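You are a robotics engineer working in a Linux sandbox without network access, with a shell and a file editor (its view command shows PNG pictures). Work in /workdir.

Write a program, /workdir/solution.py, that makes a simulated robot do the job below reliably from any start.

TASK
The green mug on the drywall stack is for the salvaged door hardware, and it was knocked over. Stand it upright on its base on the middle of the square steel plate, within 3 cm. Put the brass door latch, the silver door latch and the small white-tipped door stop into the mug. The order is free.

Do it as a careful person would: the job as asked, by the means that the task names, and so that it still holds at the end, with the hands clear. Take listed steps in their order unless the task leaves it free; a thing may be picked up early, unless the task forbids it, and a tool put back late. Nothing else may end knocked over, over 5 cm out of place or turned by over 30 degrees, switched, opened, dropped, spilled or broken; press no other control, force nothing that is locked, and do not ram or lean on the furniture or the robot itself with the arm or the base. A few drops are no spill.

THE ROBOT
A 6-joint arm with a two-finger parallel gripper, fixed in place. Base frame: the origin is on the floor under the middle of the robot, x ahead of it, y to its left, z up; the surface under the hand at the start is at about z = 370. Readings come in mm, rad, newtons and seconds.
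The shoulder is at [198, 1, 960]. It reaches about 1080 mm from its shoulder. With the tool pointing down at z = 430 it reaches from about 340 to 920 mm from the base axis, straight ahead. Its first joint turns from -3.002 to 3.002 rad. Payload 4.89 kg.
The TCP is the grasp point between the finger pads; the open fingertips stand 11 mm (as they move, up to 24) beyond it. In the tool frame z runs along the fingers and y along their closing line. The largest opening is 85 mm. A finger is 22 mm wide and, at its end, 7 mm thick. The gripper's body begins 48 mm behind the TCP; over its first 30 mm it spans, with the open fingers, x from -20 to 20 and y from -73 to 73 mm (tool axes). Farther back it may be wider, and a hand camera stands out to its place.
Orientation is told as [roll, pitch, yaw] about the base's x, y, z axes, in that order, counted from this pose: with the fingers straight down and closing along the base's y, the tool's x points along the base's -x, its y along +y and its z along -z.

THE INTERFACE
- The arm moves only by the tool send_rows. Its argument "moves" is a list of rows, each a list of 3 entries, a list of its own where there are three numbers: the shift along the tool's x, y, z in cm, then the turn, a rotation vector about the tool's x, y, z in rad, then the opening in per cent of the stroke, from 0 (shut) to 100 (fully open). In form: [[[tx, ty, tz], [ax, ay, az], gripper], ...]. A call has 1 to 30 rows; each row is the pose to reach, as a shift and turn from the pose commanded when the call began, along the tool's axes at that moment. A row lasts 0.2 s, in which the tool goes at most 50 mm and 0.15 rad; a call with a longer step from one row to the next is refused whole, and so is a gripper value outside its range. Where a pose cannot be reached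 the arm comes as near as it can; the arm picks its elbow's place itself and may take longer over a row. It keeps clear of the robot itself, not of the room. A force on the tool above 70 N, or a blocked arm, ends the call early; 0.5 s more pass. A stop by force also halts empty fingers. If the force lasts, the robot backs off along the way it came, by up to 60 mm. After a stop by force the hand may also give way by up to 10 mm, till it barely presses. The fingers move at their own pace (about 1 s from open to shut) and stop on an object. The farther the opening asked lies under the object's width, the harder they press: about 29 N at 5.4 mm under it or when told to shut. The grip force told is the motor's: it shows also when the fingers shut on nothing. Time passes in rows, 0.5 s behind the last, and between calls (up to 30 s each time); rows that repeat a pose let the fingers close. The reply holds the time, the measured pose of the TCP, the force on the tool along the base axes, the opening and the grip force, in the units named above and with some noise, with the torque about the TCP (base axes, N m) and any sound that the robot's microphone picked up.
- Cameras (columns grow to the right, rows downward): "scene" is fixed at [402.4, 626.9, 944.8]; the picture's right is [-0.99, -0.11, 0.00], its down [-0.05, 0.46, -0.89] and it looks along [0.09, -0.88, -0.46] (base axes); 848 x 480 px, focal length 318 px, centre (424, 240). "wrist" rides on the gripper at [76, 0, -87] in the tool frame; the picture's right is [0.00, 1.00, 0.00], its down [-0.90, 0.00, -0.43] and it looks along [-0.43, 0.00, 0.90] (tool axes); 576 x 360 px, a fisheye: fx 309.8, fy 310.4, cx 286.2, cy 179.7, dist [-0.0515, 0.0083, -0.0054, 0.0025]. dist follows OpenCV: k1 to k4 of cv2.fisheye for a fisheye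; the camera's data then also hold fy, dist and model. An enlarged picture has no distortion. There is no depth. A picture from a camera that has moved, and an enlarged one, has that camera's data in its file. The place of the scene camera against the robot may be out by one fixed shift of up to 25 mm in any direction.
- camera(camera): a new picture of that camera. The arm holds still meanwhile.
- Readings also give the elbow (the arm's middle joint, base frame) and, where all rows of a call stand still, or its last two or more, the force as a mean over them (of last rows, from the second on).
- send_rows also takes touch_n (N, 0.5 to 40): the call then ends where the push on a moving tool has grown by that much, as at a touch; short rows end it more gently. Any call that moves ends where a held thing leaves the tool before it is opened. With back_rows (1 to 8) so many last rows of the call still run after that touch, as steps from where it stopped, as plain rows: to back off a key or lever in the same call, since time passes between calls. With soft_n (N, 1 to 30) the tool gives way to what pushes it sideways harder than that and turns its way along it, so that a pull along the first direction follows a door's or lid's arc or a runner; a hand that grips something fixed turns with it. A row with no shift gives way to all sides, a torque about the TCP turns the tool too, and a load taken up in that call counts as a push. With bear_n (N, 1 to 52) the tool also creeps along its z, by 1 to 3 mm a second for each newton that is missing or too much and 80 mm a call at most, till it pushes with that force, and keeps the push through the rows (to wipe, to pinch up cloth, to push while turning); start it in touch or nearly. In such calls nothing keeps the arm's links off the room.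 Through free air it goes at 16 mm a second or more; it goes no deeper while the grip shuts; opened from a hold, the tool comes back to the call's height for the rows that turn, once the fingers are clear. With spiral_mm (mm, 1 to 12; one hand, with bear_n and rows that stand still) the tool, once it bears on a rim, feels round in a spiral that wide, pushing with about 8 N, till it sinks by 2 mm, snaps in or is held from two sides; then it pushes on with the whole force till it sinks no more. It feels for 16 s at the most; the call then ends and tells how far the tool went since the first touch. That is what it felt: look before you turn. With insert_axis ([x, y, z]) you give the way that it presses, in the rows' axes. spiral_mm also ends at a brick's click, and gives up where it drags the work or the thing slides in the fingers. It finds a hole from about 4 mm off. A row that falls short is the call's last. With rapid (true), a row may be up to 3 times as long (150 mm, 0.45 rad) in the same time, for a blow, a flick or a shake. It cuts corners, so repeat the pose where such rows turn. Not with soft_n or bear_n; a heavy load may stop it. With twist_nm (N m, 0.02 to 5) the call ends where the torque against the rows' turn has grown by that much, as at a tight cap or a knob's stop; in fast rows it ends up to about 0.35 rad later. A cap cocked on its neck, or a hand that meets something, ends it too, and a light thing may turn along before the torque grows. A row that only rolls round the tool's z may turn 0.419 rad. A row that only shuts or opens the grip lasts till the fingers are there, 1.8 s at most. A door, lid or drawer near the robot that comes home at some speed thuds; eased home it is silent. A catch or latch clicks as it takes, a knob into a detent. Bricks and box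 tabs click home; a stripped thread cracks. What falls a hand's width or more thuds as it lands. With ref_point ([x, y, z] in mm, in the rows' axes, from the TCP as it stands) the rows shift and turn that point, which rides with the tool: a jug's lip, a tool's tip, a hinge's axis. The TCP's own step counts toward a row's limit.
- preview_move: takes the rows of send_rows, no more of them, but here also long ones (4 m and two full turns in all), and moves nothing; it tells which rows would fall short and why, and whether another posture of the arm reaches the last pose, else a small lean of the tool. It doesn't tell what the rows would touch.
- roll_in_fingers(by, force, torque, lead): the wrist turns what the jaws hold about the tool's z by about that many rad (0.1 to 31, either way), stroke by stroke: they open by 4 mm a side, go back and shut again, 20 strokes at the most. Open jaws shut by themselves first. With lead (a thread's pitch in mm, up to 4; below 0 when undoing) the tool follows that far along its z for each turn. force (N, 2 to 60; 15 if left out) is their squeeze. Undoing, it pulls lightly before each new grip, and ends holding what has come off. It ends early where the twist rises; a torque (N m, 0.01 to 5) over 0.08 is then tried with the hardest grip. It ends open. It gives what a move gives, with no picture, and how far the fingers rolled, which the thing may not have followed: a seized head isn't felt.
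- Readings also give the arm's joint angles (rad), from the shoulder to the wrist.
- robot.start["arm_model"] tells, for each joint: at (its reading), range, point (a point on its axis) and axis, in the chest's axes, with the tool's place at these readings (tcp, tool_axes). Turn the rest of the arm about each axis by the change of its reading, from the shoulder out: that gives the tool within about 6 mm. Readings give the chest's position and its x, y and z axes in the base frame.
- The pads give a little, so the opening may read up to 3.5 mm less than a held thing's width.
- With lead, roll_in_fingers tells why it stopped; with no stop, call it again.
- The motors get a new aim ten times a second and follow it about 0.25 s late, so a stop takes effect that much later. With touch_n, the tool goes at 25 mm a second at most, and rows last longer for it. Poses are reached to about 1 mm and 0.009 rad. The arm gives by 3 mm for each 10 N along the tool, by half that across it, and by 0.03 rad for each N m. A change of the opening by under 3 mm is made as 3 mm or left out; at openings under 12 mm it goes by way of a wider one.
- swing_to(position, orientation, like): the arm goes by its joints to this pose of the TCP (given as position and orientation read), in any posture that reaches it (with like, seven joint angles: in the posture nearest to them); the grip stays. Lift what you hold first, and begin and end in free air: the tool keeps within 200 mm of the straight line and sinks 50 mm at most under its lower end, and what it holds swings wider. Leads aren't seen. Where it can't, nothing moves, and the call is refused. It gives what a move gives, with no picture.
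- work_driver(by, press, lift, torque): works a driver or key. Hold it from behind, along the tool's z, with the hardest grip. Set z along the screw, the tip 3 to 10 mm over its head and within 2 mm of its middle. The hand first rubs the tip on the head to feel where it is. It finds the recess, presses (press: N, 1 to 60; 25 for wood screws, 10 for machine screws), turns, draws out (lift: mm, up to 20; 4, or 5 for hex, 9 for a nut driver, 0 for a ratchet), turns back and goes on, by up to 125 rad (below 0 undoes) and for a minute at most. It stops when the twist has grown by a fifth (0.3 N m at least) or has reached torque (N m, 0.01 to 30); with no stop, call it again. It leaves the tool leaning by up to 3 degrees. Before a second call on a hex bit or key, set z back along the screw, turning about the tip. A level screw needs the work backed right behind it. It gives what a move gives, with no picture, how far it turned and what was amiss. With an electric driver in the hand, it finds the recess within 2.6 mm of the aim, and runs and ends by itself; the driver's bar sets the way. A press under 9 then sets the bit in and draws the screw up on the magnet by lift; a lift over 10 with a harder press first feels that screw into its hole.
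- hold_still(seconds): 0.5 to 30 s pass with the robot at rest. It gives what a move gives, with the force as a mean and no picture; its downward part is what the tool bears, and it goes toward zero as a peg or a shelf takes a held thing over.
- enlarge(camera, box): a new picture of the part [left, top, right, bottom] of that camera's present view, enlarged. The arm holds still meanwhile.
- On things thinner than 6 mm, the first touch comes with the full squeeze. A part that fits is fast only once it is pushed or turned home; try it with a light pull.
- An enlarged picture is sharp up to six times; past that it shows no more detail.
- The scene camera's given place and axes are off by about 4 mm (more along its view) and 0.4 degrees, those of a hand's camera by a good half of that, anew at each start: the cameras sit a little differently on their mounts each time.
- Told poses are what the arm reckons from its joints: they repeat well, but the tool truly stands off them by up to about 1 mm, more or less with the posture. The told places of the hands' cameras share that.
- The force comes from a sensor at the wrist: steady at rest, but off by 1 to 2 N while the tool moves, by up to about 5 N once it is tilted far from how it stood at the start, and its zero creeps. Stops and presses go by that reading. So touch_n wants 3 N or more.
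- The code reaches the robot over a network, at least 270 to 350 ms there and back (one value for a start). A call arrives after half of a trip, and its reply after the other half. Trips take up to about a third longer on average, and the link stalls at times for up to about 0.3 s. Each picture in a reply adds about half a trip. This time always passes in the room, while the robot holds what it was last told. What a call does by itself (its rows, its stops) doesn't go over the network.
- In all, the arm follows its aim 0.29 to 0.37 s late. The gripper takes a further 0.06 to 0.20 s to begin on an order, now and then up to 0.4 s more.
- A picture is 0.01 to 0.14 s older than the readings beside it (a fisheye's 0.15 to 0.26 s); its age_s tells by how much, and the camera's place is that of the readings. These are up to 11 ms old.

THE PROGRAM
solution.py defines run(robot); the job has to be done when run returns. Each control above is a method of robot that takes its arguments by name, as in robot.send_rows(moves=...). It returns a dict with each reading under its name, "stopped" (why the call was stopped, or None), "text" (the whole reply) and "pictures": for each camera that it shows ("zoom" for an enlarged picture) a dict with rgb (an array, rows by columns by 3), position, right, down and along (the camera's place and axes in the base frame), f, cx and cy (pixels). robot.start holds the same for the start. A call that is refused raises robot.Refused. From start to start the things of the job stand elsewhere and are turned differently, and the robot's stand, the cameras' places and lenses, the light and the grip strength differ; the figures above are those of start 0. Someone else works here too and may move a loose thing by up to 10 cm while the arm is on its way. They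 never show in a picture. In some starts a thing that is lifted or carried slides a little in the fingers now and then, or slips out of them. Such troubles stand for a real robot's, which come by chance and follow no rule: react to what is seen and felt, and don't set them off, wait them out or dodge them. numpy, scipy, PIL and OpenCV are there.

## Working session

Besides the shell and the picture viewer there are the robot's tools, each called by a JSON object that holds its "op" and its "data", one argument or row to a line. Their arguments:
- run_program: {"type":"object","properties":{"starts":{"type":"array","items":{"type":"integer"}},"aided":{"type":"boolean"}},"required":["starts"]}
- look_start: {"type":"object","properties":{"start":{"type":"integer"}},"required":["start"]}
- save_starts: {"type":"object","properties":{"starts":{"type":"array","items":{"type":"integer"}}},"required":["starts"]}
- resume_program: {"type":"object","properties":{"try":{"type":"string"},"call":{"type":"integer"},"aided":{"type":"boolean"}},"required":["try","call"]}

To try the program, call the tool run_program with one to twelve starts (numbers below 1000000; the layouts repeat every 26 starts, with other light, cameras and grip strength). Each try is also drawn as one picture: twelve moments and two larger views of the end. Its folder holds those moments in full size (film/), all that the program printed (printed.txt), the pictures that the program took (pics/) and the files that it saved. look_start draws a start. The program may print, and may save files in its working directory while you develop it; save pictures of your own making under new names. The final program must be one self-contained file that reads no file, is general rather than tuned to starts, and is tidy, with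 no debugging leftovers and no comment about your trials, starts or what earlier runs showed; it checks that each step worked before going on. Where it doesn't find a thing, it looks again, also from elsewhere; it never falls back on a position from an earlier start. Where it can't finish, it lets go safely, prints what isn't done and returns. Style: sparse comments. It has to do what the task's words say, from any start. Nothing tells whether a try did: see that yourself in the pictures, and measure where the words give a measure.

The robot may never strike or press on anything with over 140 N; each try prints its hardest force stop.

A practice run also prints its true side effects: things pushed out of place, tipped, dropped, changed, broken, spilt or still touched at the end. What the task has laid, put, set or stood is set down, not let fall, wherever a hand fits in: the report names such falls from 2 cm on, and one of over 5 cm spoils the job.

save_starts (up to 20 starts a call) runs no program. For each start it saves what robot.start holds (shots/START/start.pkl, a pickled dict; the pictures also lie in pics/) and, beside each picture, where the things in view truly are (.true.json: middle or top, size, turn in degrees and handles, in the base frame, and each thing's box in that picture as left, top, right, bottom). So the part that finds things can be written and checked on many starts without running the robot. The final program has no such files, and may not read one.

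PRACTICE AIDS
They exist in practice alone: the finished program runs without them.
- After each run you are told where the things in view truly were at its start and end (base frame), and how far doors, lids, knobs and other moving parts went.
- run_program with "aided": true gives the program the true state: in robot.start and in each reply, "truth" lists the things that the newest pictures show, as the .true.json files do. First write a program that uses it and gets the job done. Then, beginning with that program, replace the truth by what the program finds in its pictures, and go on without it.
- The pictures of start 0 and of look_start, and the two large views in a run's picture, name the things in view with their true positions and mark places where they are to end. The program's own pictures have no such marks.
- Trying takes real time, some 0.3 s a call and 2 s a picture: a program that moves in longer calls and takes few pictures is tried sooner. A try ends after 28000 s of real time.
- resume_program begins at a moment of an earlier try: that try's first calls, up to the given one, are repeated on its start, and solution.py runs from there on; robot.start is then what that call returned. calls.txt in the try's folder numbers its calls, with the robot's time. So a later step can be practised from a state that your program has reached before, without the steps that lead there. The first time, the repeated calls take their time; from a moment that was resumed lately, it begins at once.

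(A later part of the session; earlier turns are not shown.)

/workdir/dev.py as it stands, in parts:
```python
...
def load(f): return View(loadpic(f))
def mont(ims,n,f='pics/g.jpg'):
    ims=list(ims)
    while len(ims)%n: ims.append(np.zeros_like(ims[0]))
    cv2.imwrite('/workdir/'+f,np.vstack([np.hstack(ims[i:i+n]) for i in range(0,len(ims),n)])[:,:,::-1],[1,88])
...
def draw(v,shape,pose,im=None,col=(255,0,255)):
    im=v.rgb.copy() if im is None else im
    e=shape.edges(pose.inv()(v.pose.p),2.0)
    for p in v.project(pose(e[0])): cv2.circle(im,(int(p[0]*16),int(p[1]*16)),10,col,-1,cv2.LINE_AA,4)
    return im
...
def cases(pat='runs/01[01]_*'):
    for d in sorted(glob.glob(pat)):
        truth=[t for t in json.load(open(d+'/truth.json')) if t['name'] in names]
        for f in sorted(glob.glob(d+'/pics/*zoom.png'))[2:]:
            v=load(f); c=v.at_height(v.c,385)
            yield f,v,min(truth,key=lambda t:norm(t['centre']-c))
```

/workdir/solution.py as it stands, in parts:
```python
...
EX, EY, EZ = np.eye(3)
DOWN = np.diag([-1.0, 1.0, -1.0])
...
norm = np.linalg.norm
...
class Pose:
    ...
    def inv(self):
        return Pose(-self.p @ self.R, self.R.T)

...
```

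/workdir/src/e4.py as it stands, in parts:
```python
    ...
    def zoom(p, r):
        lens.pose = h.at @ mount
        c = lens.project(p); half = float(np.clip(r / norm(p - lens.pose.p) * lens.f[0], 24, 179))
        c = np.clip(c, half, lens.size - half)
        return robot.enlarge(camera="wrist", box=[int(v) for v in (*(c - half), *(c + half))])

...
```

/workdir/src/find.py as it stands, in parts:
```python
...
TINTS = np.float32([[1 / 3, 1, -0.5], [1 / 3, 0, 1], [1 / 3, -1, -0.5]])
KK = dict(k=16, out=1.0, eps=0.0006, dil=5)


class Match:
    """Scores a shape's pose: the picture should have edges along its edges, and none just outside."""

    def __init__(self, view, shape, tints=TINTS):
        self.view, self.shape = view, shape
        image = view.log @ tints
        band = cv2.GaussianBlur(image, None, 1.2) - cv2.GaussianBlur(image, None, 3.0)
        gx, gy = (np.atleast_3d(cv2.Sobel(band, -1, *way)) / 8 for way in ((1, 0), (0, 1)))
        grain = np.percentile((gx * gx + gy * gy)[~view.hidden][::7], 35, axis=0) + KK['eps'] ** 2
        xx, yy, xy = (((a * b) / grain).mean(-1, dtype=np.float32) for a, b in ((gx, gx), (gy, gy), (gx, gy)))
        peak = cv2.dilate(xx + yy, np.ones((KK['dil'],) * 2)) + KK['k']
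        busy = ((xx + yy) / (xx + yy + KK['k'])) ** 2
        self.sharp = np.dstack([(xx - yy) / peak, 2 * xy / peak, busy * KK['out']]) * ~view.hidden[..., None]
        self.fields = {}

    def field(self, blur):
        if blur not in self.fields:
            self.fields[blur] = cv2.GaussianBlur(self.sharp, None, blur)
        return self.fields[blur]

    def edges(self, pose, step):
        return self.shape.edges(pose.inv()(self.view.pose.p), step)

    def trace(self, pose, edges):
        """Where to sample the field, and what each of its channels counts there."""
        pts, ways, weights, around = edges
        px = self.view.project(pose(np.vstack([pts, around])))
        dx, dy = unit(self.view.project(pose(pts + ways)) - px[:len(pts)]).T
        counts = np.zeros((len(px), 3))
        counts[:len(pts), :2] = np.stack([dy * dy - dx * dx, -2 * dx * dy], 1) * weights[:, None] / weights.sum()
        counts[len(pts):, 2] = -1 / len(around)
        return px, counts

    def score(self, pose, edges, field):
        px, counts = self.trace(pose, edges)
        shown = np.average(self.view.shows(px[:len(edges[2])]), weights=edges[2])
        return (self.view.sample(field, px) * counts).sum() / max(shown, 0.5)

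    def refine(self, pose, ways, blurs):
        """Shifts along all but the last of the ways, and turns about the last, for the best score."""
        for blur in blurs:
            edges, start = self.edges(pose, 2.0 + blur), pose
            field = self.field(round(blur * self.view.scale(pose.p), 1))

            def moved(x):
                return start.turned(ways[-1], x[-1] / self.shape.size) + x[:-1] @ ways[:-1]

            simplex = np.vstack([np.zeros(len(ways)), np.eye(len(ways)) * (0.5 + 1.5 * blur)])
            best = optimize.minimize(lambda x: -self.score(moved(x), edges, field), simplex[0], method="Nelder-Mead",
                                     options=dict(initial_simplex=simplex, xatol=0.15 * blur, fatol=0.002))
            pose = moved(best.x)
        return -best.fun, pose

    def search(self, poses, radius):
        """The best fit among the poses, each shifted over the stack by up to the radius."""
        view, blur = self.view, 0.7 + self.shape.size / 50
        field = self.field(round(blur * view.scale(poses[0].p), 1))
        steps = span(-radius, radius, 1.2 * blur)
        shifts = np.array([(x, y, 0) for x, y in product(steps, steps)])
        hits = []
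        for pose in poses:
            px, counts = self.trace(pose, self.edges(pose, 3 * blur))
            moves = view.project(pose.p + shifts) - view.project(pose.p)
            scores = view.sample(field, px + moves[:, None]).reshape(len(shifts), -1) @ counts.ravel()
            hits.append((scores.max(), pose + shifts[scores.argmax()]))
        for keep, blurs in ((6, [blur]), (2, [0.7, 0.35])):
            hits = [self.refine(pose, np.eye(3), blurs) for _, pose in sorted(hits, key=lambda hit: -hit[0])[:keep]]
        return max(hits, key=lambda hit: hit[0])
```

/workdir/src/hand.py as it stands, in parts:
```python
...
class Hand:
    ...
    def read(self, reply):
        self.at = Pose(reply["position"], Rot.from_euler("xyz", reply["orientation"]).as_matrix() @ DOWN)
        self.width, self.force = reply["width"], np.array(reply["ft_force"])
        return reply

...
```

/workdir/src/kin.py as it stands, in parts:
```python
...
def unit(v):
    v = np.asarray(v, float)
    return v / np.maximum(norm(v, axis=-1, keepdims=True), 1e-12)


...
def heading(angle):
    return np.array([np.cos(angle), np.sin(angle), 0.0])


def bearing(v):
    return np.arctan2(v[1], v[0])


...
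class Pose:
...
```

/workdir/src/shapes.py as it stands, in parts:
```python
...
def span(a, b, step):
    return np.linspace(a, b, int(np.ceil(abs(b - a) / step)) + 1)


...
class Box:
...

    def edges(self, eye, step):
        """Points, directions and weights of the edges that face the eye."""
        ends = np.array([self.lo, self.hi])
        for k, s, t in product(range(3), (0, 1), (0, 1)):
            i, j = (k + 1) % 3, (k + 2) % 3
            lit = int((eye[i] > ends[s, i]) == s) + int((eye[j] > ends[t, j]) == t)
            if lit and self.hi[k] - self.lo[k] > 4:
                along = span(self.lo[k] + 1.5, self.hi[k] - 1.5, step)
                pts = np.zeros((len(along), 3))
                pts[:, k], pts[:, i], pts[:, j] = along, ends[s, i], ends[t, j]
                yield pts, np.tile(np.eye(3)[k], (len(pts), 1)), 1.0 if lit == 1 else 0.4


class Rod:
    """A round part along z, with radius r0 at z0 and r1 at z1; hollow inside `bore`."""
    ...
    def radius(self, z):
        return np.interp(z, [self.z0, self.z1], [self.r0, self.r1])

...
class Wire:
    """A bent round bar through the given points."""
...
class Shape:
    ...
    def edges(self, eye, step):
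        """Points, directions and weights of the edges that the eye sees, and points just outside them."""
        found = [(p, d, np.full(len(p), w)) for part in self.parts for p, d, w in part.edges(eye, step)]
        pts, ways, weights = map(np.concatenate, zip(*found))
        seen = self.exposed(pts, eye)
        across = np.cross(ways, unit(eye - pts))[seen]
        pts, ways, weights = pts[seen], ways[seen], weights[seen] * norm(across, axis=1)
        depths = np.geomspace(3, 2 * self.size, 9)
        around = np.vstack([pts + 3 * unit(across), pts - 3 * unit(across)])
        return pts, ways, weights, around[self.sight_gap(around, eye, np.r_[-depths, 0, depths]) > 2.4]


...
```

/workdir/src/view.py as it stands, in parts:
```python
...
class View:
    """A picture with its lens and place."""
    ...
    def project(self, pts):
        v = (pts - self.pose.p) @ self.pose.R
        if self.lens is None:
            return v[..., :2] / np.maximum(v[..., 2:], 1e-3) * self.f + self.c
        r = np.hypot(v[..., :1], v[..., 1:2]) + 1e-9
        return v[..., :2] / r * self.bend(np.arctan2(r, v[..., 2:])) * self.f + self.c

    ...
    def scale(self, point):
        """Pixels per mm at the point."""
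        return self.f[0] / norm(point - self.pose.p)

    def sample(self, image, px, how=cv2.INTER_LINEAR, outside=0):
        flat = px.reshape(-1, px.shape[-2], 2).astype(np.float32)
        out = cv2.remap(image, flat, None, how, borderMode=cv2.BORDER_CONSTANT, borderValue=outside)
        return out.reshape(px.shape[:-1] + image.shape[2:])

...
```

View /workdir/pics/g.jpg

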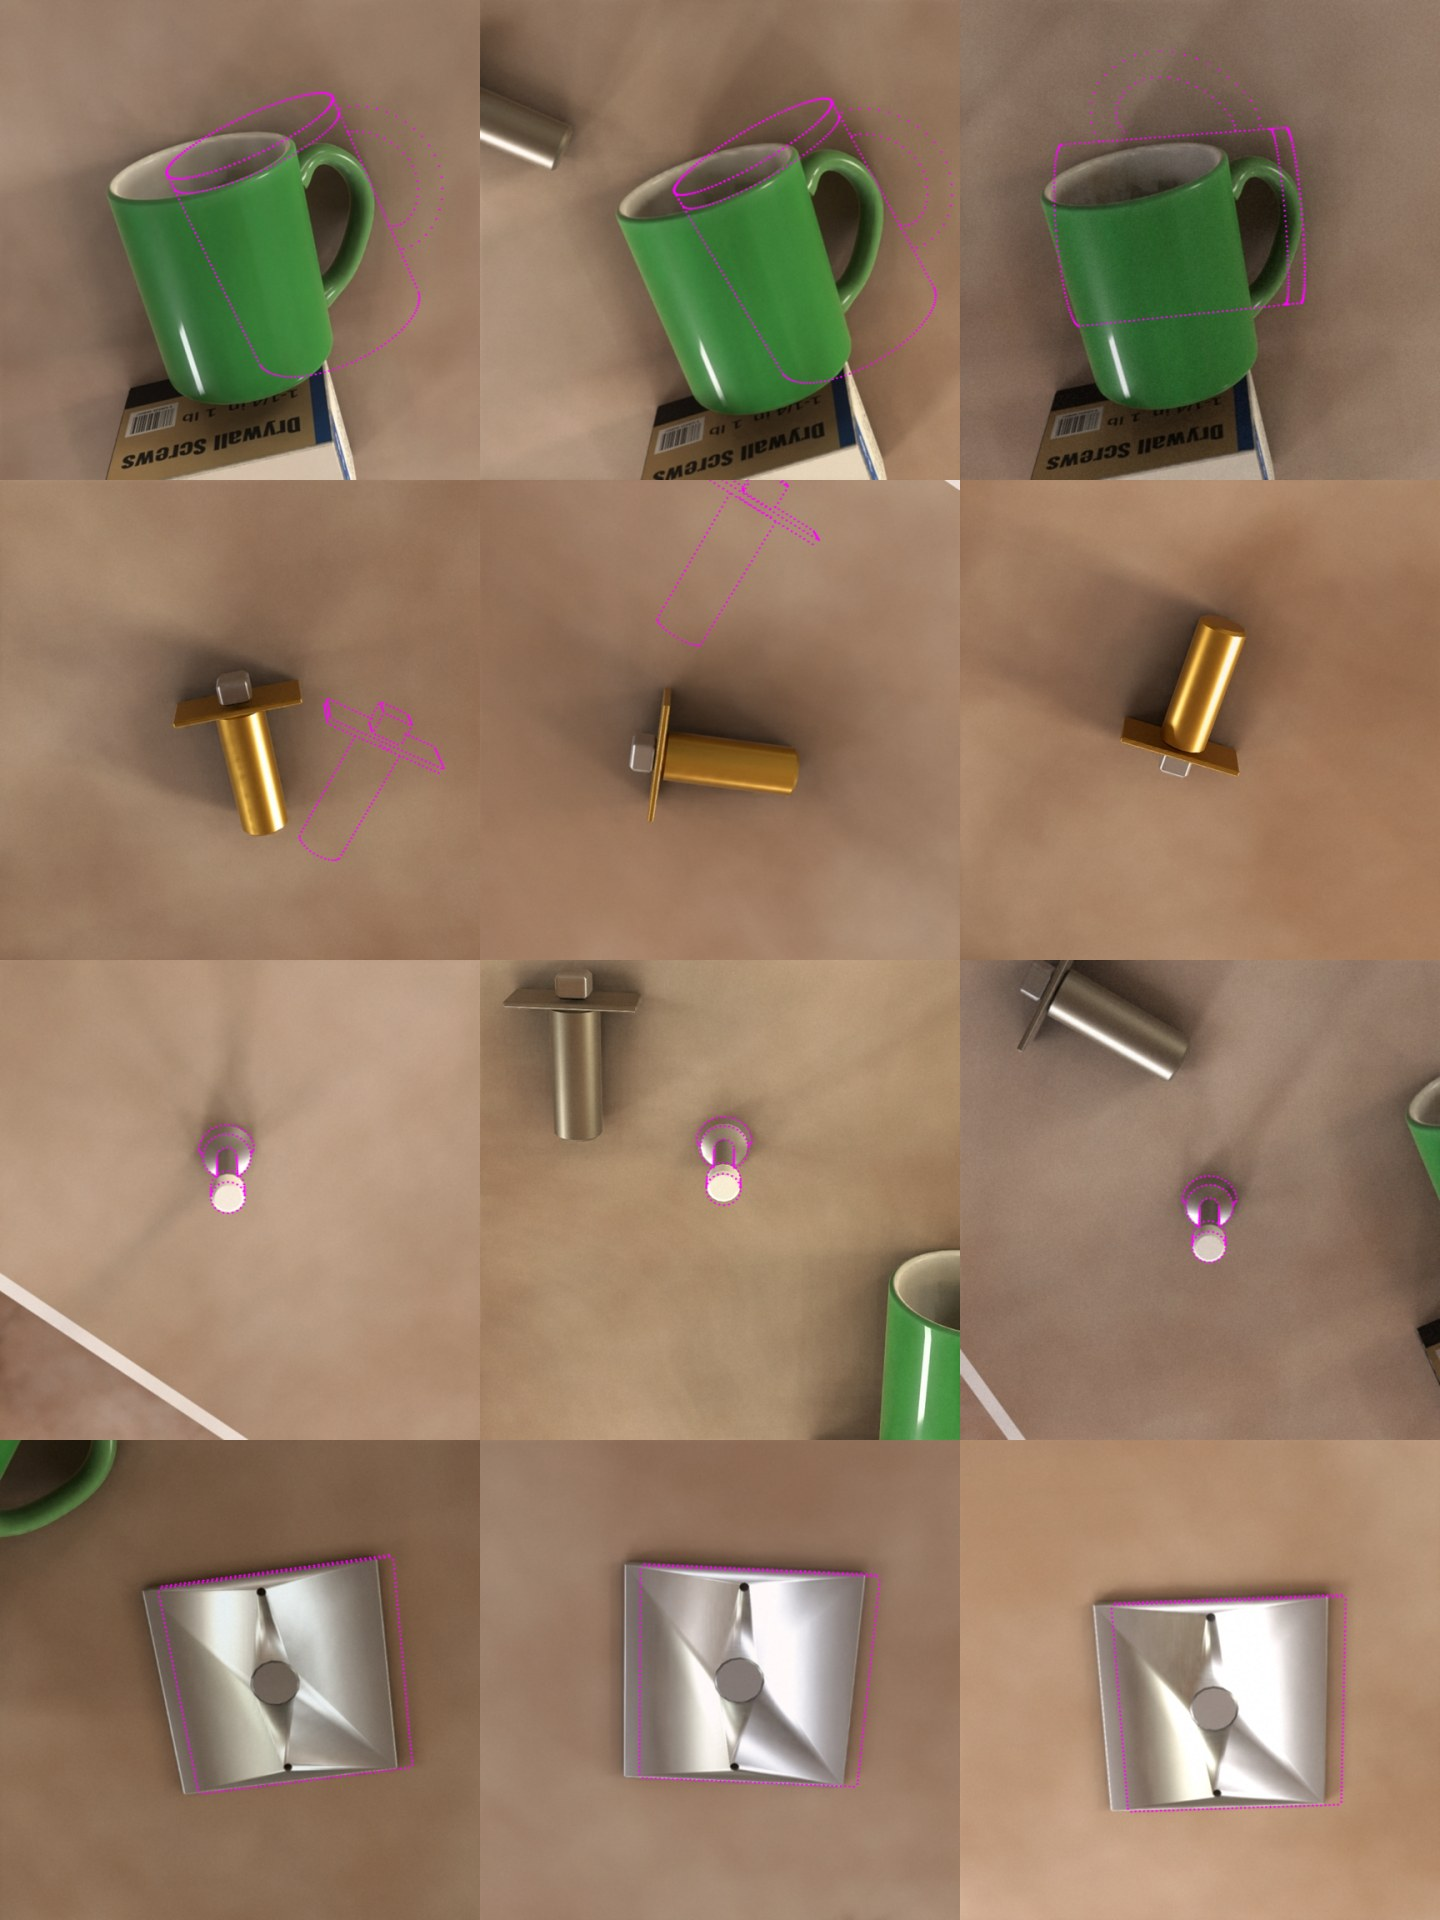

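```bash
cd /workdir; python - <<'EOF'
s=open('src/shapes.py').read()
s=s.replace('''    def edges(self, eye, step):
        """Points, directions and weights of the edges that the eye sees, and points just outside them."""''','''    def edges(self, eye, step, gap=3.0):
        """Points, directions and weights of the edges that the eye sees, and points a gap outside them."""''')
s=s.replace("np.vstack([pts + 3 * unit(across), pts - 3 * unit(across)])","np.vstack([pts + gap * unit(across), pts - gap * unit(across)])")
s=s.replace("np.r_[-depths, 0, depths]) > 2.4]","np.r_[-depths, 0, depths]) > 0.8 * gap]")
open('src/shapes.py','w').write(s)
s=open('src/find.py').read()
i=s.index('        image = view.log @ tints'); j=s.index('    def trace(')
s=s[:i]+'''        image = view.log @ tints
        fine, wide = slopes(image, 1.2), slopes(image, 3.0)
        grain = np.percentile(((fine - wide) ** 2).sum(0)[~view.hidden][::7], 35, axis=0) + KK['eps'] ** 2
        crisp = ((fine - wide) * fine / grain).sum(0).mean(-1).astype(np.float32)
        gx, gy = fine / np.sqrt(grain)
        angle = np.arctan2(2 * (gx * gy).sum(-1), (gx * gx - gy * gy).sum(-1))
        px = np.dstack(np.indices(angle.shape)[::-1])
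        across = np.dstack([np.cos(angle / 2), np.sin(angle / 2)])
        ridge = (crisp > view.sample(crisp, px + across)) & (crisp >= view.sample(crisp, px - across))
        strength = np.maximum(crisp, 0) ** 2
        strength *= (ridge & ~view.hidden) / (strength + KK['k'] ** 2)
        self.lines = np.float32(np.dstack([np.cos(angle), np.sin(angle), np.ones_like(angle)]) * strength[..., None])
        self.fields = {}

    def field(self, blur):
        """Nearness to edges from 0 to 1: times the cosine and sine of their doubled direction, and plain."""
        blur = round(max(blur, 1.0), 1)
        if blur not in self.fields:
            soft = cv2.GaussianBlur(self.lines, None, blur) * (2.5 * blur)
            self.fields[blur] = soft / np.maximum(soft[..., 2:], 1) * np.float32([1, 1, KK['out']])
        return self.fields[blur]

    def edges(self, pose, blur):
        return self.shape.edges(pose.inv()(self.view.pose.p), 1.5 + 1.5 * blur, 1.5 + 2.2 * blur)

'''+s[j:]
s=s.replace("self.edges(pose, 2.0 + blur)","self.edges(pose, blur)").replace("self.edges(pose, 3 * blur)","self.edges(pose, blur)")
s=s.replace("self.field(round(blur * self.view.scale(pose.p), 1))","self.field(blur * self.view.scale(pose.p))").replace("self.field(round(blur * view.scale(poses[0].p), 1))","self.field(blur * view.scale(poses[0].p))")
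s=s.replace("KK = dict(k=16, out=1.0, eps=0.0006, dil=5)","KK = dict(k=14, out=0.7, eps=0.0006)").replace("(2, [0.7, 0.35])","(2, [0.9, 0.55])")
s=s.replace('''class Match:''','''def slopes(image, blur):
    soft = cv2.GaussianBlur(image, None, blur)
    return np.array([np.atleast_3d(cv2.Sobel(soft, -1, *way)) / 8 for way in ((1, 0), (0, 1))])


class Match:''')
open('src/find.py','w').write(s)
EOF
OMP_NUM_THREADS=1 python t8.py 65
```

```text
mug right [(0.22, '56/033'), (0.23, '64/032'), (0.26, '55/033')] median 0.31 
     wrong [(0.1, '66/026', 'door l'), (0.11, '57/029', 'square'), (0.11, '59/036', 'door l'), (0.13, '60/040', 'door l')]
door latch right [(0.36, '56/029'), (0.36, '68/029'), (0.37, '59/029')] median 0.45 
     wrong [(0.27, '57/029', 'square'), (0.27, '68/026', 'square'), (0.34, '55/026', 'square'), (0.36, '54/029', 'square')]
door stop right [(0.39, '54/040'), (0.45, '67/027'), (0.46, '57/040')] median 0.5 
     wrong [(0.14, '55/029', 'door l'), (0.14, '64/036', 'square'), (0.15, '60/036', 'square'), (0.15, '68/026', 'square')]
square steel cover right [(0.57, '54/029'), (0.67, '53/029'), (0.69, '55/026')] median 0.72 
     wrong [(0.14, '66/026', 'door l'), (0.16, '66/033', 'mug'), (0.18, '61/033', 'mug'), (0.2, '52/033', 'mug')]
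143.6351613998413
```

View /workdir/pics/g.jpg

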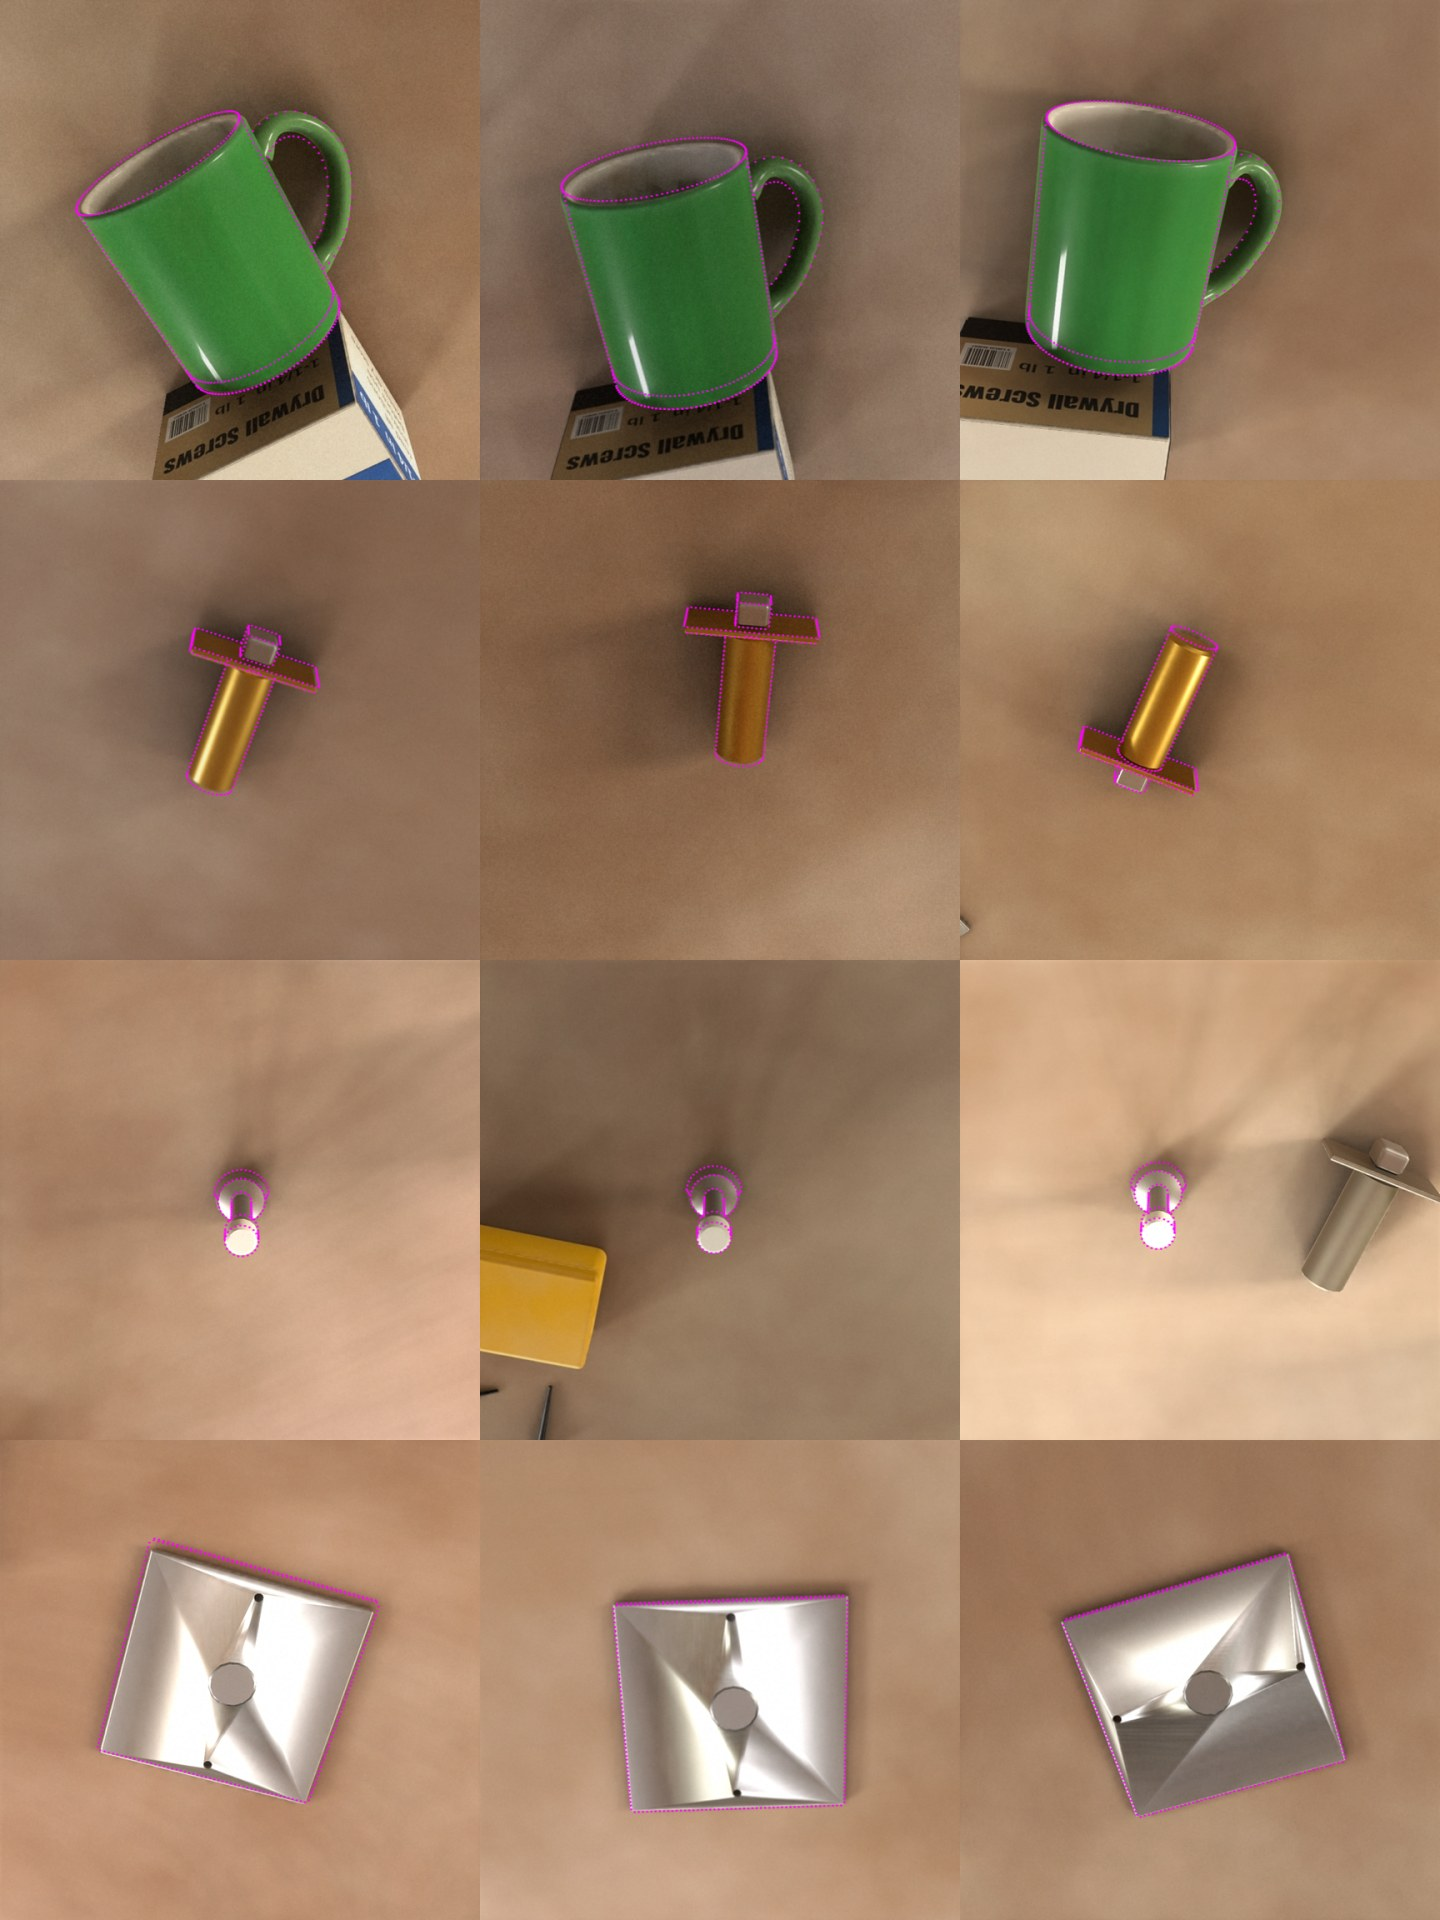

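```bash
cd /workdir; cat > t10.py <<'EOF'
from dev import *
h=42.65
PADS=Shape(*(Box((-11,11),(s*h,s*(h+7.3)),(-26.3,11.2)) for s in(-1,1)))
fits=pickle.load(open('/tmp/fits.pkl','rb'))
ims=[];cal={}
for d in sorted(glob.glob('runs/01[01]_*')):
    fs=sorted(glob.glob(d+'/pics/*wrist.png'))
    v0=load(fs[0]); n=int(d.split('start')[1])
    js=json.load(open(fs[0][:-4]+'.json'))
    if d.endswith('52'): print(js); print(open(d+'/calls.txt').read()[:900])
EOF
python t10.py; python - <<'EOF'
import pickle,numpy as np
exec(open('/workdir/dev.py').read())
for s in range(8):
    st=pickle.load(open(f'/workdir/shots/{s}/start.pkl','rb'))
    at=Pose(st['position'],Rot.from_euler('xyz',st['orientation']).as_matrix()@DOWN); m=at.inv()@View(st['pictures']['wrist']).pose
    print(m.p,np.degrees(Rot.from_matrix(m.R).as_euler('xyz')),st['width'])
EOF
```

```text
{'position': [12.5, -501.8, 988.7], 'right': [0.0017, 1.0, -0.0004], 'down': [0.9031, -0.0013, 0.4294], 'along': [0.4294, -0.0011, -0.9031], 'f': 309.8, 'cx': 286.2, 'cy': 179.7, 'fy': 310.4, 'dist': [-0.0515, 0.0083, -0.0054, 0.0025], 'model': 'fisheye', 'age_s': 0.165}
1 3.3 s send_rows
2 3.7 s camera
3 6.1 s send_rows
4 6.5 s camera
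5 8.8 s send_rows
6 9.2 s camera
7 11.7 s send_rows
8 12.1 s camera
9 12.6 s enlarge
10 13.1 s enlarge
11 15.6 s send_rows
12 16.0 s camera
13 18.4 s send_rows
14 18.8 s camera
15 21.1 s send_rows
16 21.6 s camera
17 24.0 s send_rows
18 24.4 s camera
19 29.3 s send_rows
20 29.7 s camera
21 30.2 s enlarge
22 32.2 s send_rows
23 32.6 s camera
24 33.1 s enlarge
25 35.5 s send_rows
26 35.8 s camera
27 36.4 s enlarge
28 39.0 s send_rows
29 39.3 s camera
30 39.8 s enlarge
31 42.2 s send_rows
32 42.5 s camera
33 43.0 s enlarge

[ 77.2  -0.8 -86.2] [-25.49   0.01  89.97] 85.3
[ 74.7   -1.35 -85.8 ] [-25.37  -0.09  90.03] 85.3
[ 75.2   1.6 -85.7] [-25.5   -0.03  90.06] 85.2
[ 74.43  -0.83 -85.45] [-25.48   0.03  90.09] 85.2
[ 76.5  -1.4 -86.1] [-25.44  -0.01  89.95] 85.3
[ 74.4   -0.73 -86.  ] [-25.54  -0.    90.03] 85.1
[ 75.13   1.15 -86.25] [-25.47  -0.09  89.92] 85.1
[ 74.77  -1.47 -85.75] [-25.49   0.09  89.91] 85.2
```

{"op": "save_starts", "data": {
  "starts": [52,53,54,55,56,57,59,60,61,64,66,67,68]
}}

```text
shots/52: start.pkl, pics/000_scene.true.json, pics/000_wrist.true.json
shots/53: start.pkl, pics/000_scene.true.json, pics/000_wrist.true.json
shots/54: start.pkl, pics/000_scene.true.json, pics/000_wrist.true.json
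shots/55: start.pkl, pics/000_scene.true.json, pics/000_wrist.true.json
shots/56: start.pkl, pics/000_scene.true.json, pics/000_wrist.true.json
shots/57: start.pkl, pics/000_scene.true.json, pics/000_wrist.true.json
shots/59: start.pkl, pics/000_scene.true.json, pics/000_wrist.true.json
shots/60: start.pkl, pics/000_scene.true.json, pics/000_wrist.true.json
shots/61: start.pkl, pics/000_scene.true.json, pics/000_wrist.true.json
shots/64: start.pkl, pics/000_scene.true.json, pics/000_wrist.true.json
shots/66: start.pkl, pics/000_scene.true.json, pics/000_wrist.true.json
shots/67: start.pkl, pics/000_scene.true.json, pics/000_wrist.true.json
shots/68: start.pkl, pics/000_scene.true.json, pics/000_wrist.true.json
```

```bash
cd /workdir; cat >> dev.py <<'EOF'
def startof(d):
    st=pickle.load(open(f"/workdir/shots/{d.split('start')[1].split('/')[0]}/start.pkl",'rb'))
    at=Pose(st['position'],Rot.from_euler('xyz',st['orientation']).as_matrix()@DOWN)
    return st,at.inv()@View(st['pictures']['wrist']).pose
EOF
cat > t10.py <<'EOF'
from dev import *
h=42.65
PADS=Shape(*(Box((-11,11),(s*h,s*(h+7.3)),(-26.3,11.2)) for s in(-1,1)))
ims=[];cal={}
for d in sorted(glob.glob('runs/01[01]_*')):
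    st,mount=startof(d); res=[]
    for f in sorted(glob.glob(d+'/pics/*wrist.png'))[:9]:
        v=load(f); v.pose=mount
        m=Match(v,PADS)
        s,p=max((m.refine(Pose(o),np.array([EX,EY,EZ,EX]),[1.2,0.7,0.4]) for o in ((0,0,0),(2,0,0),(-2,0,0))),key=lambda r:r[0]) if 0 else (None,None)
        def sc(x,blur,e): return -m.score(Pose(x),e,m.field(blur*2.7))
        x=np.zeros(3)
        for blur in (1.5,0.8,0.4):
            e=m.edges(Pose(x),blur); e=(*e[:3],e[3][:1])
            r=optimize.minimize(sc,x,args=(blur,e),method='Nelder-Mead',options=dict(initial_simplex=x+np.vstack([np.zeros(3),np.eye(3)*(0.5+blur)]),xatol=0.03,fatol=0.001)); x=r.x
        res.append([*x,-r.fun])
    res=np.array(res); x=np.median(res,0); cal[d]=x[:3]
    print(d,mount.p,'true mount',mount.p-x[:3],'score',x[3].round(2),'mad',np.median(abs(res-x),0)[:3],'max',abs(res-x).max(0)[:3])
    if len(ims)<4:
        for f in sorted(glob.glob(d+'/pics/*zoom.png'))[:2]:
            z=load(f); w=load(sorted(glob.glob(d+'/pics/*wrist.png'))[4]); at=w.pose@mount.inv()
            ims.append(draw(z,PADS,at@Pose(x[:3])))
mont(ims,2)
pickle.dump(cal,open('/tmp/cal.pkl','wb'))
EOF
python t10.py
```

```text
runs/010_start52 [ 74.5  -0.8 -86.1] true mount [ 74.46   3.7  -88.27] score 0.49 mad [0.05 0.06 0.03] max [4.29 2.34 4.19]
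runs/011_start53 [ 76.4    1.05 -85.9 ] true mount [ 73.46  -2.76 -84.01] score 0.51 mad [0.08 0.04 0.1 ] max [4.32 2.8  3.75]
runs/011_start54 [ 77.1   0.1 -85.6] true mount [ 79.5   -0.83 -94.44] score 0.47 mad [0.03 0.04 0.23] max [5.89 3.31 6.04]
runs/011_start55 [ 76.1  -1.4 -85.6] true mount [ 75.87   0.31 -82.58] score 0.53 mad [0.07 0.05 0.18] max [4.34 2.91 5.77]
runs/011_start56 [ 77.1    0.65 -85.9 ] true mount [ 76.7    0.6  -86.55] score 0.47 mad [0.02 0.05 0.22] max [1.68 0.86 2.36]
runs/011_start57 [ 77.2  -0.4 -86.3] true mount [ 76.88   0.21 -86.72] score 0.52 mad [0.04 0.03 0.15] max [5.56 3.43 5.05]
runs/011_start59 [ 75.27  -1.3  -86.25] true mount [ 74.16  -0.49 -89.01] score 0.48 mad [0.04 0.04 0.15] max [0.9  0.48 2.06]
runs/011_start60 [ 73.9   -0.17 -86.1 ] true mount [ 73.62   0.12 -84.16] score 0.51 mad [0.03 0.04 0.05] max [3.5  0.14 0.72]
runs/011_start61 [ 76.   -1.4 -86. ] true mount [ 77.41  -0.15 -91.08] score 0.49 mad [0.08 0.04 0.24] max [2.03 0.91 7.71]
runs/011_start64 [ 75.6  -1.8 -85.9] true mount [ 76.98   0.38 -86.96] score 0.49 mad [0.01 0.03 0.15] max [0.16 0.08 0.37]
runs/011_start66 [ 74.5  -0.4 -86. ] true mount [ 77.83  -0.48 -88.18] score 0.51 mad [0.04 0.03 0.16] max [4.27 2.74 5.93]
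runs/011_start67 [ 75.67   1.62 -85.75] true mount [ 75.85   2.18 -84.29] score 0.46 mad [0.02 0.05 0.52] max [5.74 3.23 4.51]
runs/011_start68 [ 74.1   -0.08 -85.8 ] true mount [ 78.14   0.61 -89.4 ] score 0.46 mad [0.04 0.03 0.27] max [4.39 2.59 4.15]
```

View /workdir/pics/g.jpg

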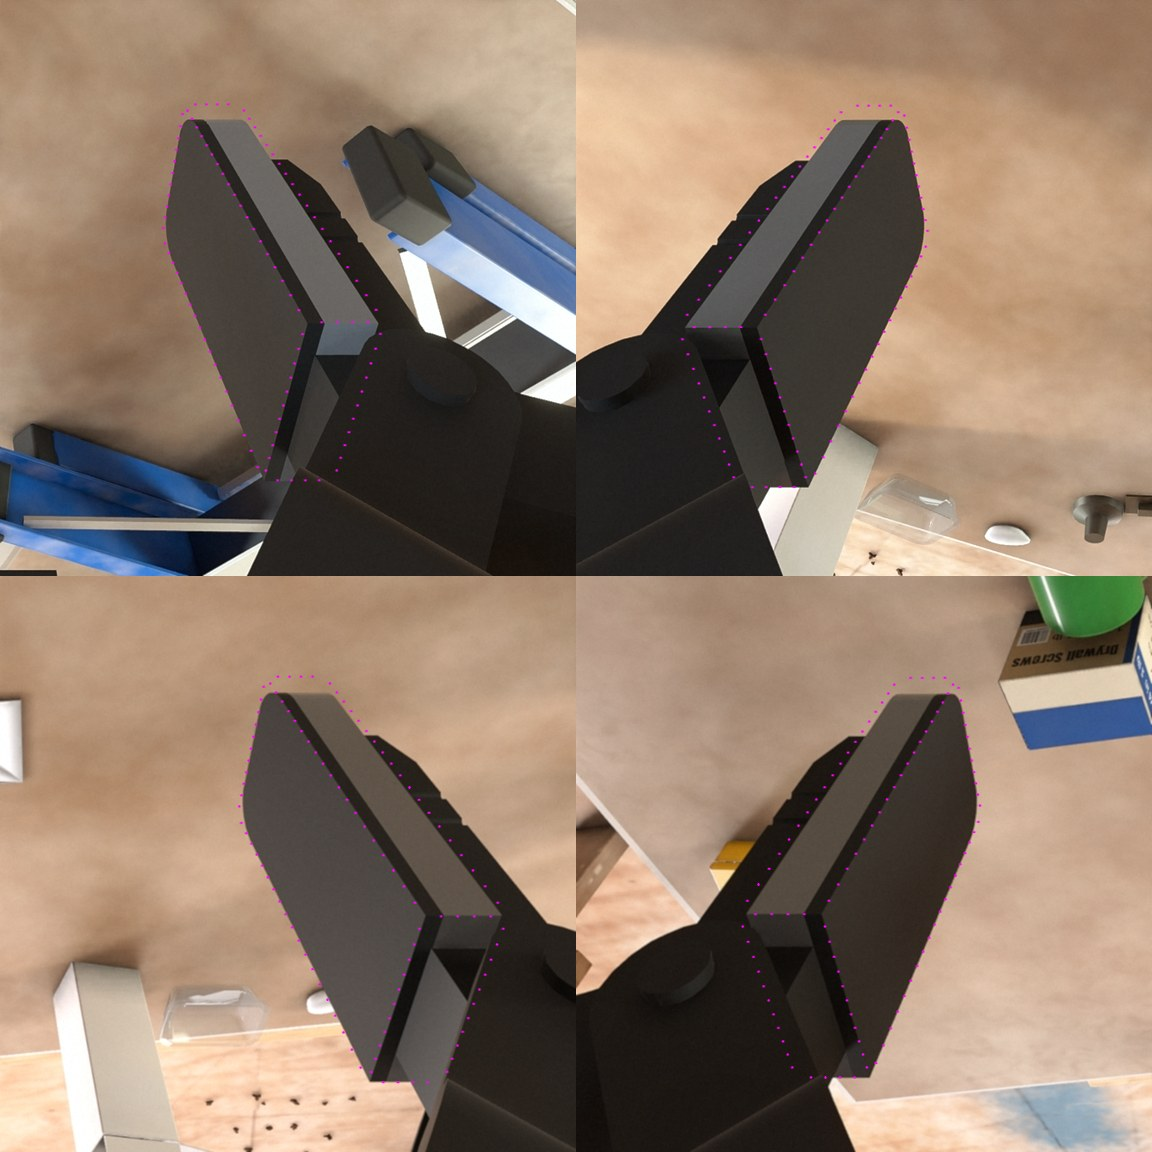

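```bash
cd /workdir; python - <<'EOF'
s=open('src/find.py').read()
i=s.index('    def refine(')
s=s[:i]+'''    def refine(self, pose, shifts, axes, blurs):
        """Shifts and turns the pose, along and about the given directions, to the best score nearby."""
        n = len(shifts) + len(axes)
        for blur in blurs:
            edges, start = self.edges(pose, blur), pose
            field = self.field(blur * self.view.scale(pose.p))

            def moved(x):
                spin = Rot.from_rotvec(x[len(shifts):] @ np.reshape(axes, (-1, 3)) / self.shape.size)
                return Pose(start.p + x[:len(shifts)] @ shifts, spin.as_matrix() @ start.R)

            simplex = np.vstack([np.zeros(n), np.eye(n) * (0.5 + 1.5 * blur)])
            best = optimize.minimize(lambda x: -self.score(moved(x), edges, field), simplex[0], method="Nelder-Mead",
                                     options=dict(initial_simplex=simplex, xatol=0.15 * blur, fatol=0.002))
            pose = moved(best.x)
        return -best.fun, pose

    def search(self, poses, radius, shifts=(EX, EY), axes=(EZ,)):
        """The best score and pose among the poses, each shifted by up to the radius."""
        view, blur = self.view, 0.7 + min(self.shape.size / 50, radius / 15)
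        field = self.field(blur * view.scale(poses[0].p))
        grid = np.array(list(product(span(-radius, radius, 1.3 * blur), repeat=len(shifts)))) @ shifts
        hits = []
        for pose in poses:
            pts, counts = self.trace(pose, self.edges(pose, blur))
            scores = view.sample(field, view.project(pts + grid[:, None])).reshape(len(grid), -1) @ counts.ravel()
            hits.append((scores.max(), pose + grid[scores.argmax()]))
        for keep, blurs in ((6, [blur]), (2, [0.8, 0.5])):
            hits.sort(key=lambda hit: -hit[0])
            hits = [self.refine(pose, shifts, axes, blurs) for _, pose in hits[:keep]]
        return max(hits, key=lambda hit: hit[0])
'''
s=s.replace('''        px = self.view.project(pose(np.vstack([pts, around])))
        dx, dy = unit(self.view.project(pose(pts + ways)) - px[:len(pts)]).T
        counts = np.zeros((len(px), 3))
''','''        dx, dy = unit(self.view.project(pose(pts + ways)) - self.view.project(pose(pts))).T
        counts = np.zeros((len(pts) + len(around), 3))
''').replace('''        counts[len(pts):, 2] = -1 / len(around)
        return px, counts''','''        counts[len(pts):, 2] = -1 / max(len(around), 1)
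        return pose(np.vstack([pts, around])), counts''').replace('''        px, counts = self.trace(pose, edges)
        shown''','''        pts, counts = self.trace(pose, edges)
        px = self.view.project(pts)
        shown''')
open('src/find.py','w').write(s)
EOF
cat > t11.py <<'EOF'
# fit finger geometry on zoom pictures
from dev import *
class Lines:
    size=40
    def __init__(s,segs): s.segs=np.array(segs,float)
    def edges(s,eye,step,gap):
        P=[np.linspace(a,b,int(norm(b-a)/1.0)+2) for a,b in s.segs]; W=[np.tile(unit(p[-1]-p[0]),(len(p),1)) for p in P]
        P,W=np.vstack(P),np.vstack(W); return P,W,np.ones(len(P)),np.zeros((0,3))
def segs(q):
    h=42.65; xt,t,zb,rub,zt=q
    S=[((-11,h,-26),(-11,h,6)),((-6,h,zt),(6,h,zt)),((10.3,h+.5,xt),(10.3,h+t-.5,xt)),((11,h+t,-26),(11,h+t,7)),((11,h,-26),(11,h,7)),((11,h+rub,-26),(11,h+rub,7)),((11,h+rub,zb),(11,h+t,zb)),((-11,h,zb),(-11,h+2,zb)),((-11,h,zb),(11,h,zb))]
    return [np.array(s)*[1,k,1] for s in S for k in(1,-1)]
cal=pickle.load(open('/tmp/cal.pkl','rb')); out=[]
for d in sorted(glob.glob('runs/01[01]_*')):
    st,mount=startof(d); w=load(sorted(glob.glob(d+'/pics/*wrist.png'))[4]); at=w.pose@mount.inv()
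    ms=[]
    for f in sorted(glob.glob(d+'/pics/*zoom.png'))[:2]:
        z=load(f); z.pose=at.inv()@z.pose; ms.append(Match(z,None))
    def sc(x,blur):
        e=Lines(segs(x[3:])).edges(0,0,0); return -sum(m.score(Pose(x[:3]),e,m.field(blur)) for m in ms)
    x=np.r_[cal[d],9.4,6.6,-26.3,1.5,11.2]
    for blur in (5,2.5,1.5,1.5):
        r=optimize.minimize(sc,x,args=(blur,),method='Nelder-Mead',options=dict(initial_simplex=x+np.vstack([np.zeros(8),np.eye(8)*.4]),xatol=0.02,fatol=0.0005)); x=r.x
    print(d,x,round(-r.fun/2,2),x[:3]-cal[d]); out.append(x)
print(np.median(out,0))
pickle.dump(dict(zip(sorted(glob.glob('runs/01[01]_*')),[x[:3] for x in out])),open('/tmp/cal2.pkl','wb'))
EOF
python t11.py
```

```text
runs/010_start52 [  0.17  -4.48   2.08   8.72   6.59 -26.4    1.57  11.07] 0.91 [ 0.13  0.02 -0.09]
runs/011_start53 [  3.11   3.86  -1.98   8.41   6.55 -26.34   1.5   11.05] 0.9 [ 0.18  0.05 -0.09]
runs/011_start54 [ -2.16   1.1    8.67   8.59   6.59 -26.46   1.59  11.02] 0.87 [ 0.24  0.17 -0.16]
runs/011_start55 [  0.5   -1.61  -3.37   8.73   6.56 -26.24   1.56  11.26] 0.89 [ 0.27  0.1  -0.35]
runs/011_start56 [  0.6    0.3    0.14   8.87   6.58 -26.24   1.59  11.19] 0.85 [ 0.2   0.25 -0.5 ]
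runs/011_start57 [  0.59  -0.52   0.1    8.85   6.59 -26.24   1.56  11.21] 0.89 [ 0.27  0.09 -0.32]
runs/011_start59 [  1.15  -0.49   2.85   8.57   6.61 -26.32   1.5   11.05] 0.86 [0.05 0.32 0.09]
runs/011_start60 [  0.4   -0.13  -2.37   8.57   6.58 -26.34   1.54  11.1 ] 0.91 [ 0.12  0.16 -0.43]
runs/011_start61 [ -1.36  -1.13   4.78   8.83   6.59 -26.3    1.6   11.19] 0.85 [ 0.06  0.12 -0.3 ]
runs/011_start64 [ -1.28  -1.88   0.73   8.9    6.63 -26.18   1.56  11.29] 0.89 [ 0.09  0.31 -0.33]
runs/011_start66 [ -3.25   0.07   2.15   8.74   6.59 -26.38   1.59  11.13] 0.88 [ 0.08 -0.01 -0.03]
runs/011_start67 [  0.04  -0.4   -1.82   8.04   6.59 -26.35   1.53  10.97] 0.76 [ 0.21  0.16 -0.37]
runs/011_start68 [ -3.9   -0.63   3.75   8.73   6.59 -26.18   1.47  11.23] 0.86 [0.14 0.05 0.15]
[  0.17  -0.49   0.73   8.73   6.59 -26.32   1.56  11.13]
```

```bash
cd /workdir; cat > t12.py <<'EOF'
from dev import *
cal=pickle.load(open('/tmp/cal2.pkl','rb')); fits=pickle.load(open('/tmp/fits.pkl','rb'))
class Skin(Rod):
    def edges(s,*a): return iter(())
def mk(nm,q):
    if nm=='mug':
        r0,r1,h=q[:3]; w=q[3:]
        return Shape(Rod(-h,h,r0,r1,bore=35),Skin(-h,-41,37),Wire([(42,0,w[0]),(53,0,w[1]),(66,0,w[2]),(w[6],0,6),(66,0,w[3]),(53,0,w[4]),(42,0,w[5])],w[7]))
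    if nm=='door latch':
        r,z0,z1,z2,z3,a,b,c,d=q
        return Shape(Rod(z0,z1,r),Box((-a,a),(-b,b),(z1,z2)),Box((-c,c),(-d,d),(z2,z3)))
    if nm=='door stop':
        r0,r1,z1,rs,z2,rt,z3=q
        return Shape(Rod(-27,z1,r0,r1),Rod(z1,z2,rs),Rod(z2,z3,rt))
    return Shape(Box((-q[0],q[0]),(-q[0],q[0]),(-1.5,1.5)))
Q={'mug':[38,39.5,47.5,26,30,23,-13,-27,-32,72,5.5],'door latch':[10.8,-37,24,26.5,37,12.5,28,7,7],'door stop':[13,11,-20,4.5,15,7,27],'square steel cover':[50]}
ims=[]
for nm in Q:
    if len(sys.argv)>1 and nm[:6] not in sys.argv[1]: continue
    q=np.array(Q[nm],float); sh=mk(nm,q); items=[]
    for f,t,o in fits:
        if t['name']!=nm: continue
        d=f.split('/pics')[0]; v=load(f); st,mount=startof(d)
        w=load(max(g for g in glob.glob(d+'/pics/*wrist.png') if g<f)); at=w.pose@mount.inv()
        v.pose=v.pose+at.R@-cal[d]
        m=Match(v,sh,TINTS[:,2:] if nm=='mug' else TINTS)
        items.append([f,t,m,m.search([Pose(*o[nm][1:])],12)[1]])
    for it in range(3):
        def sc(x):
            s=mk(nm,x); tot=0
            for f,t,m,p in items[::2 if len(items)>20 else 1]:
                m.shape=s; tot+=m.score(p,m.edges(p,0.6),m.field(2.0))
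            return -tot
        for k in range(len(q)):
            c=[q+np.eye(len(q))[k]*dd for dd in (-.9,-.5,-.25,0,.25,.5,.9)]; q=min(c,key=sc)
        sh=mk(nm,q); ss=[]
        for i in items:
            i[2].shape=sh; s,i[3]=i[2].refine(i[3],(EX,EY),(EZ,),[.8,.5]); ss.append(s)
        print(nm,q,np.median(ss).round(2),min(ss).round(2))
    E=[]
    for f,t,m,p in items:
        e=p.p-t['centre']; a=heading(bearing(p.p-[60,0,0]))
        E.append([e@a,e@np.cross(EZ,a),e@p.x,e@p.y,e@p.z])
    E=np.array(E); print(' radial, tangential, x,y,z: mean',E.mean(0),'sd',E.std(0))
    for f,t,m,p in items[:3]:
        c=np.clip(m.view.project(p.p).astype(int),200,376); r=200 if nm in('mug','square steel cover') else 120
        ims.append(cv2.resize(draw(m.view,sh,p)[c[1]-r:c[1]+r,c[0]-r:c[0]+r],(560,560),interpolation=cv2.INTER_CUBIC))
mont(ims[:9],3)
EOF
python t12.py
```

```text
mug [ 37.75  40.    46.6   25.1   30.9   23.9  -12.75 -27.25 -32.9   72.9    5.5 ] 0.52 0.37
mug [ 38.    40.    46.6   24.2   31.15  24.15 -12.75 -27.25 -33.8   72.9    5.25] 0.52 0.42
mug [ 38.    40.    46.6   23.3   31.15  24.4  -13.   -27.25 -34.3   72.65   5.25] 0.53 0.44
 radial, tangential, x,y,z: mean [ -1.47 -15.86 -17.84   1.08   1.44] sd [3.94 0.83 0.73 0.37 1.02]
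door latch [ 10.55 -36.1   24.25  26.    37.25  12.5   27.1    6.1    6.75] 0.5 0.41
door latch [ 10.55 -35.85  24.25  26.    37.5   12.5   27.1    6.1    6.5 ] 0.51 0.4
door latch [ 10.55 -35.85  24.25  26.25  37.5   11.6   27.1    6.1    6.5 ] 0.51 0.39
 radial, tangential, x,y,z: mean [ 0.32 -0.08 -0.18 -0.12 -0.67] sd [0.78 1.19 0.02 1.04 0.78]
door stop [ 13.5   11.25 -20.     4.25  15.9    6.75  27.  ] 0.48 0.43
door stop [ 13.25  11.   -20.9    4.25  16.4    6.75  26.75] 0.54 0.49
door stop [ 13.5   11.   -21.8    4.25  16.4    6.75  26.75] 0.54 0.51
 radial, tangential, x,y,z: mean [ 0.74 -0.17  0.54 -0.63  0.  ] sd [0.82 0.92 0.9  0.77 0.  ]
square steel cover [50.25] 0.73 0.69
square steel cover [50.5] 0.71 0.66
square steel cover [50.5] 0.71 0.66
 radial, tangential, x,y,z: mean [-0.27 -0.39 -0.23 -0.55  0.5 ] sd [1.07 1.17 0.97 1.2  0.  ]
```

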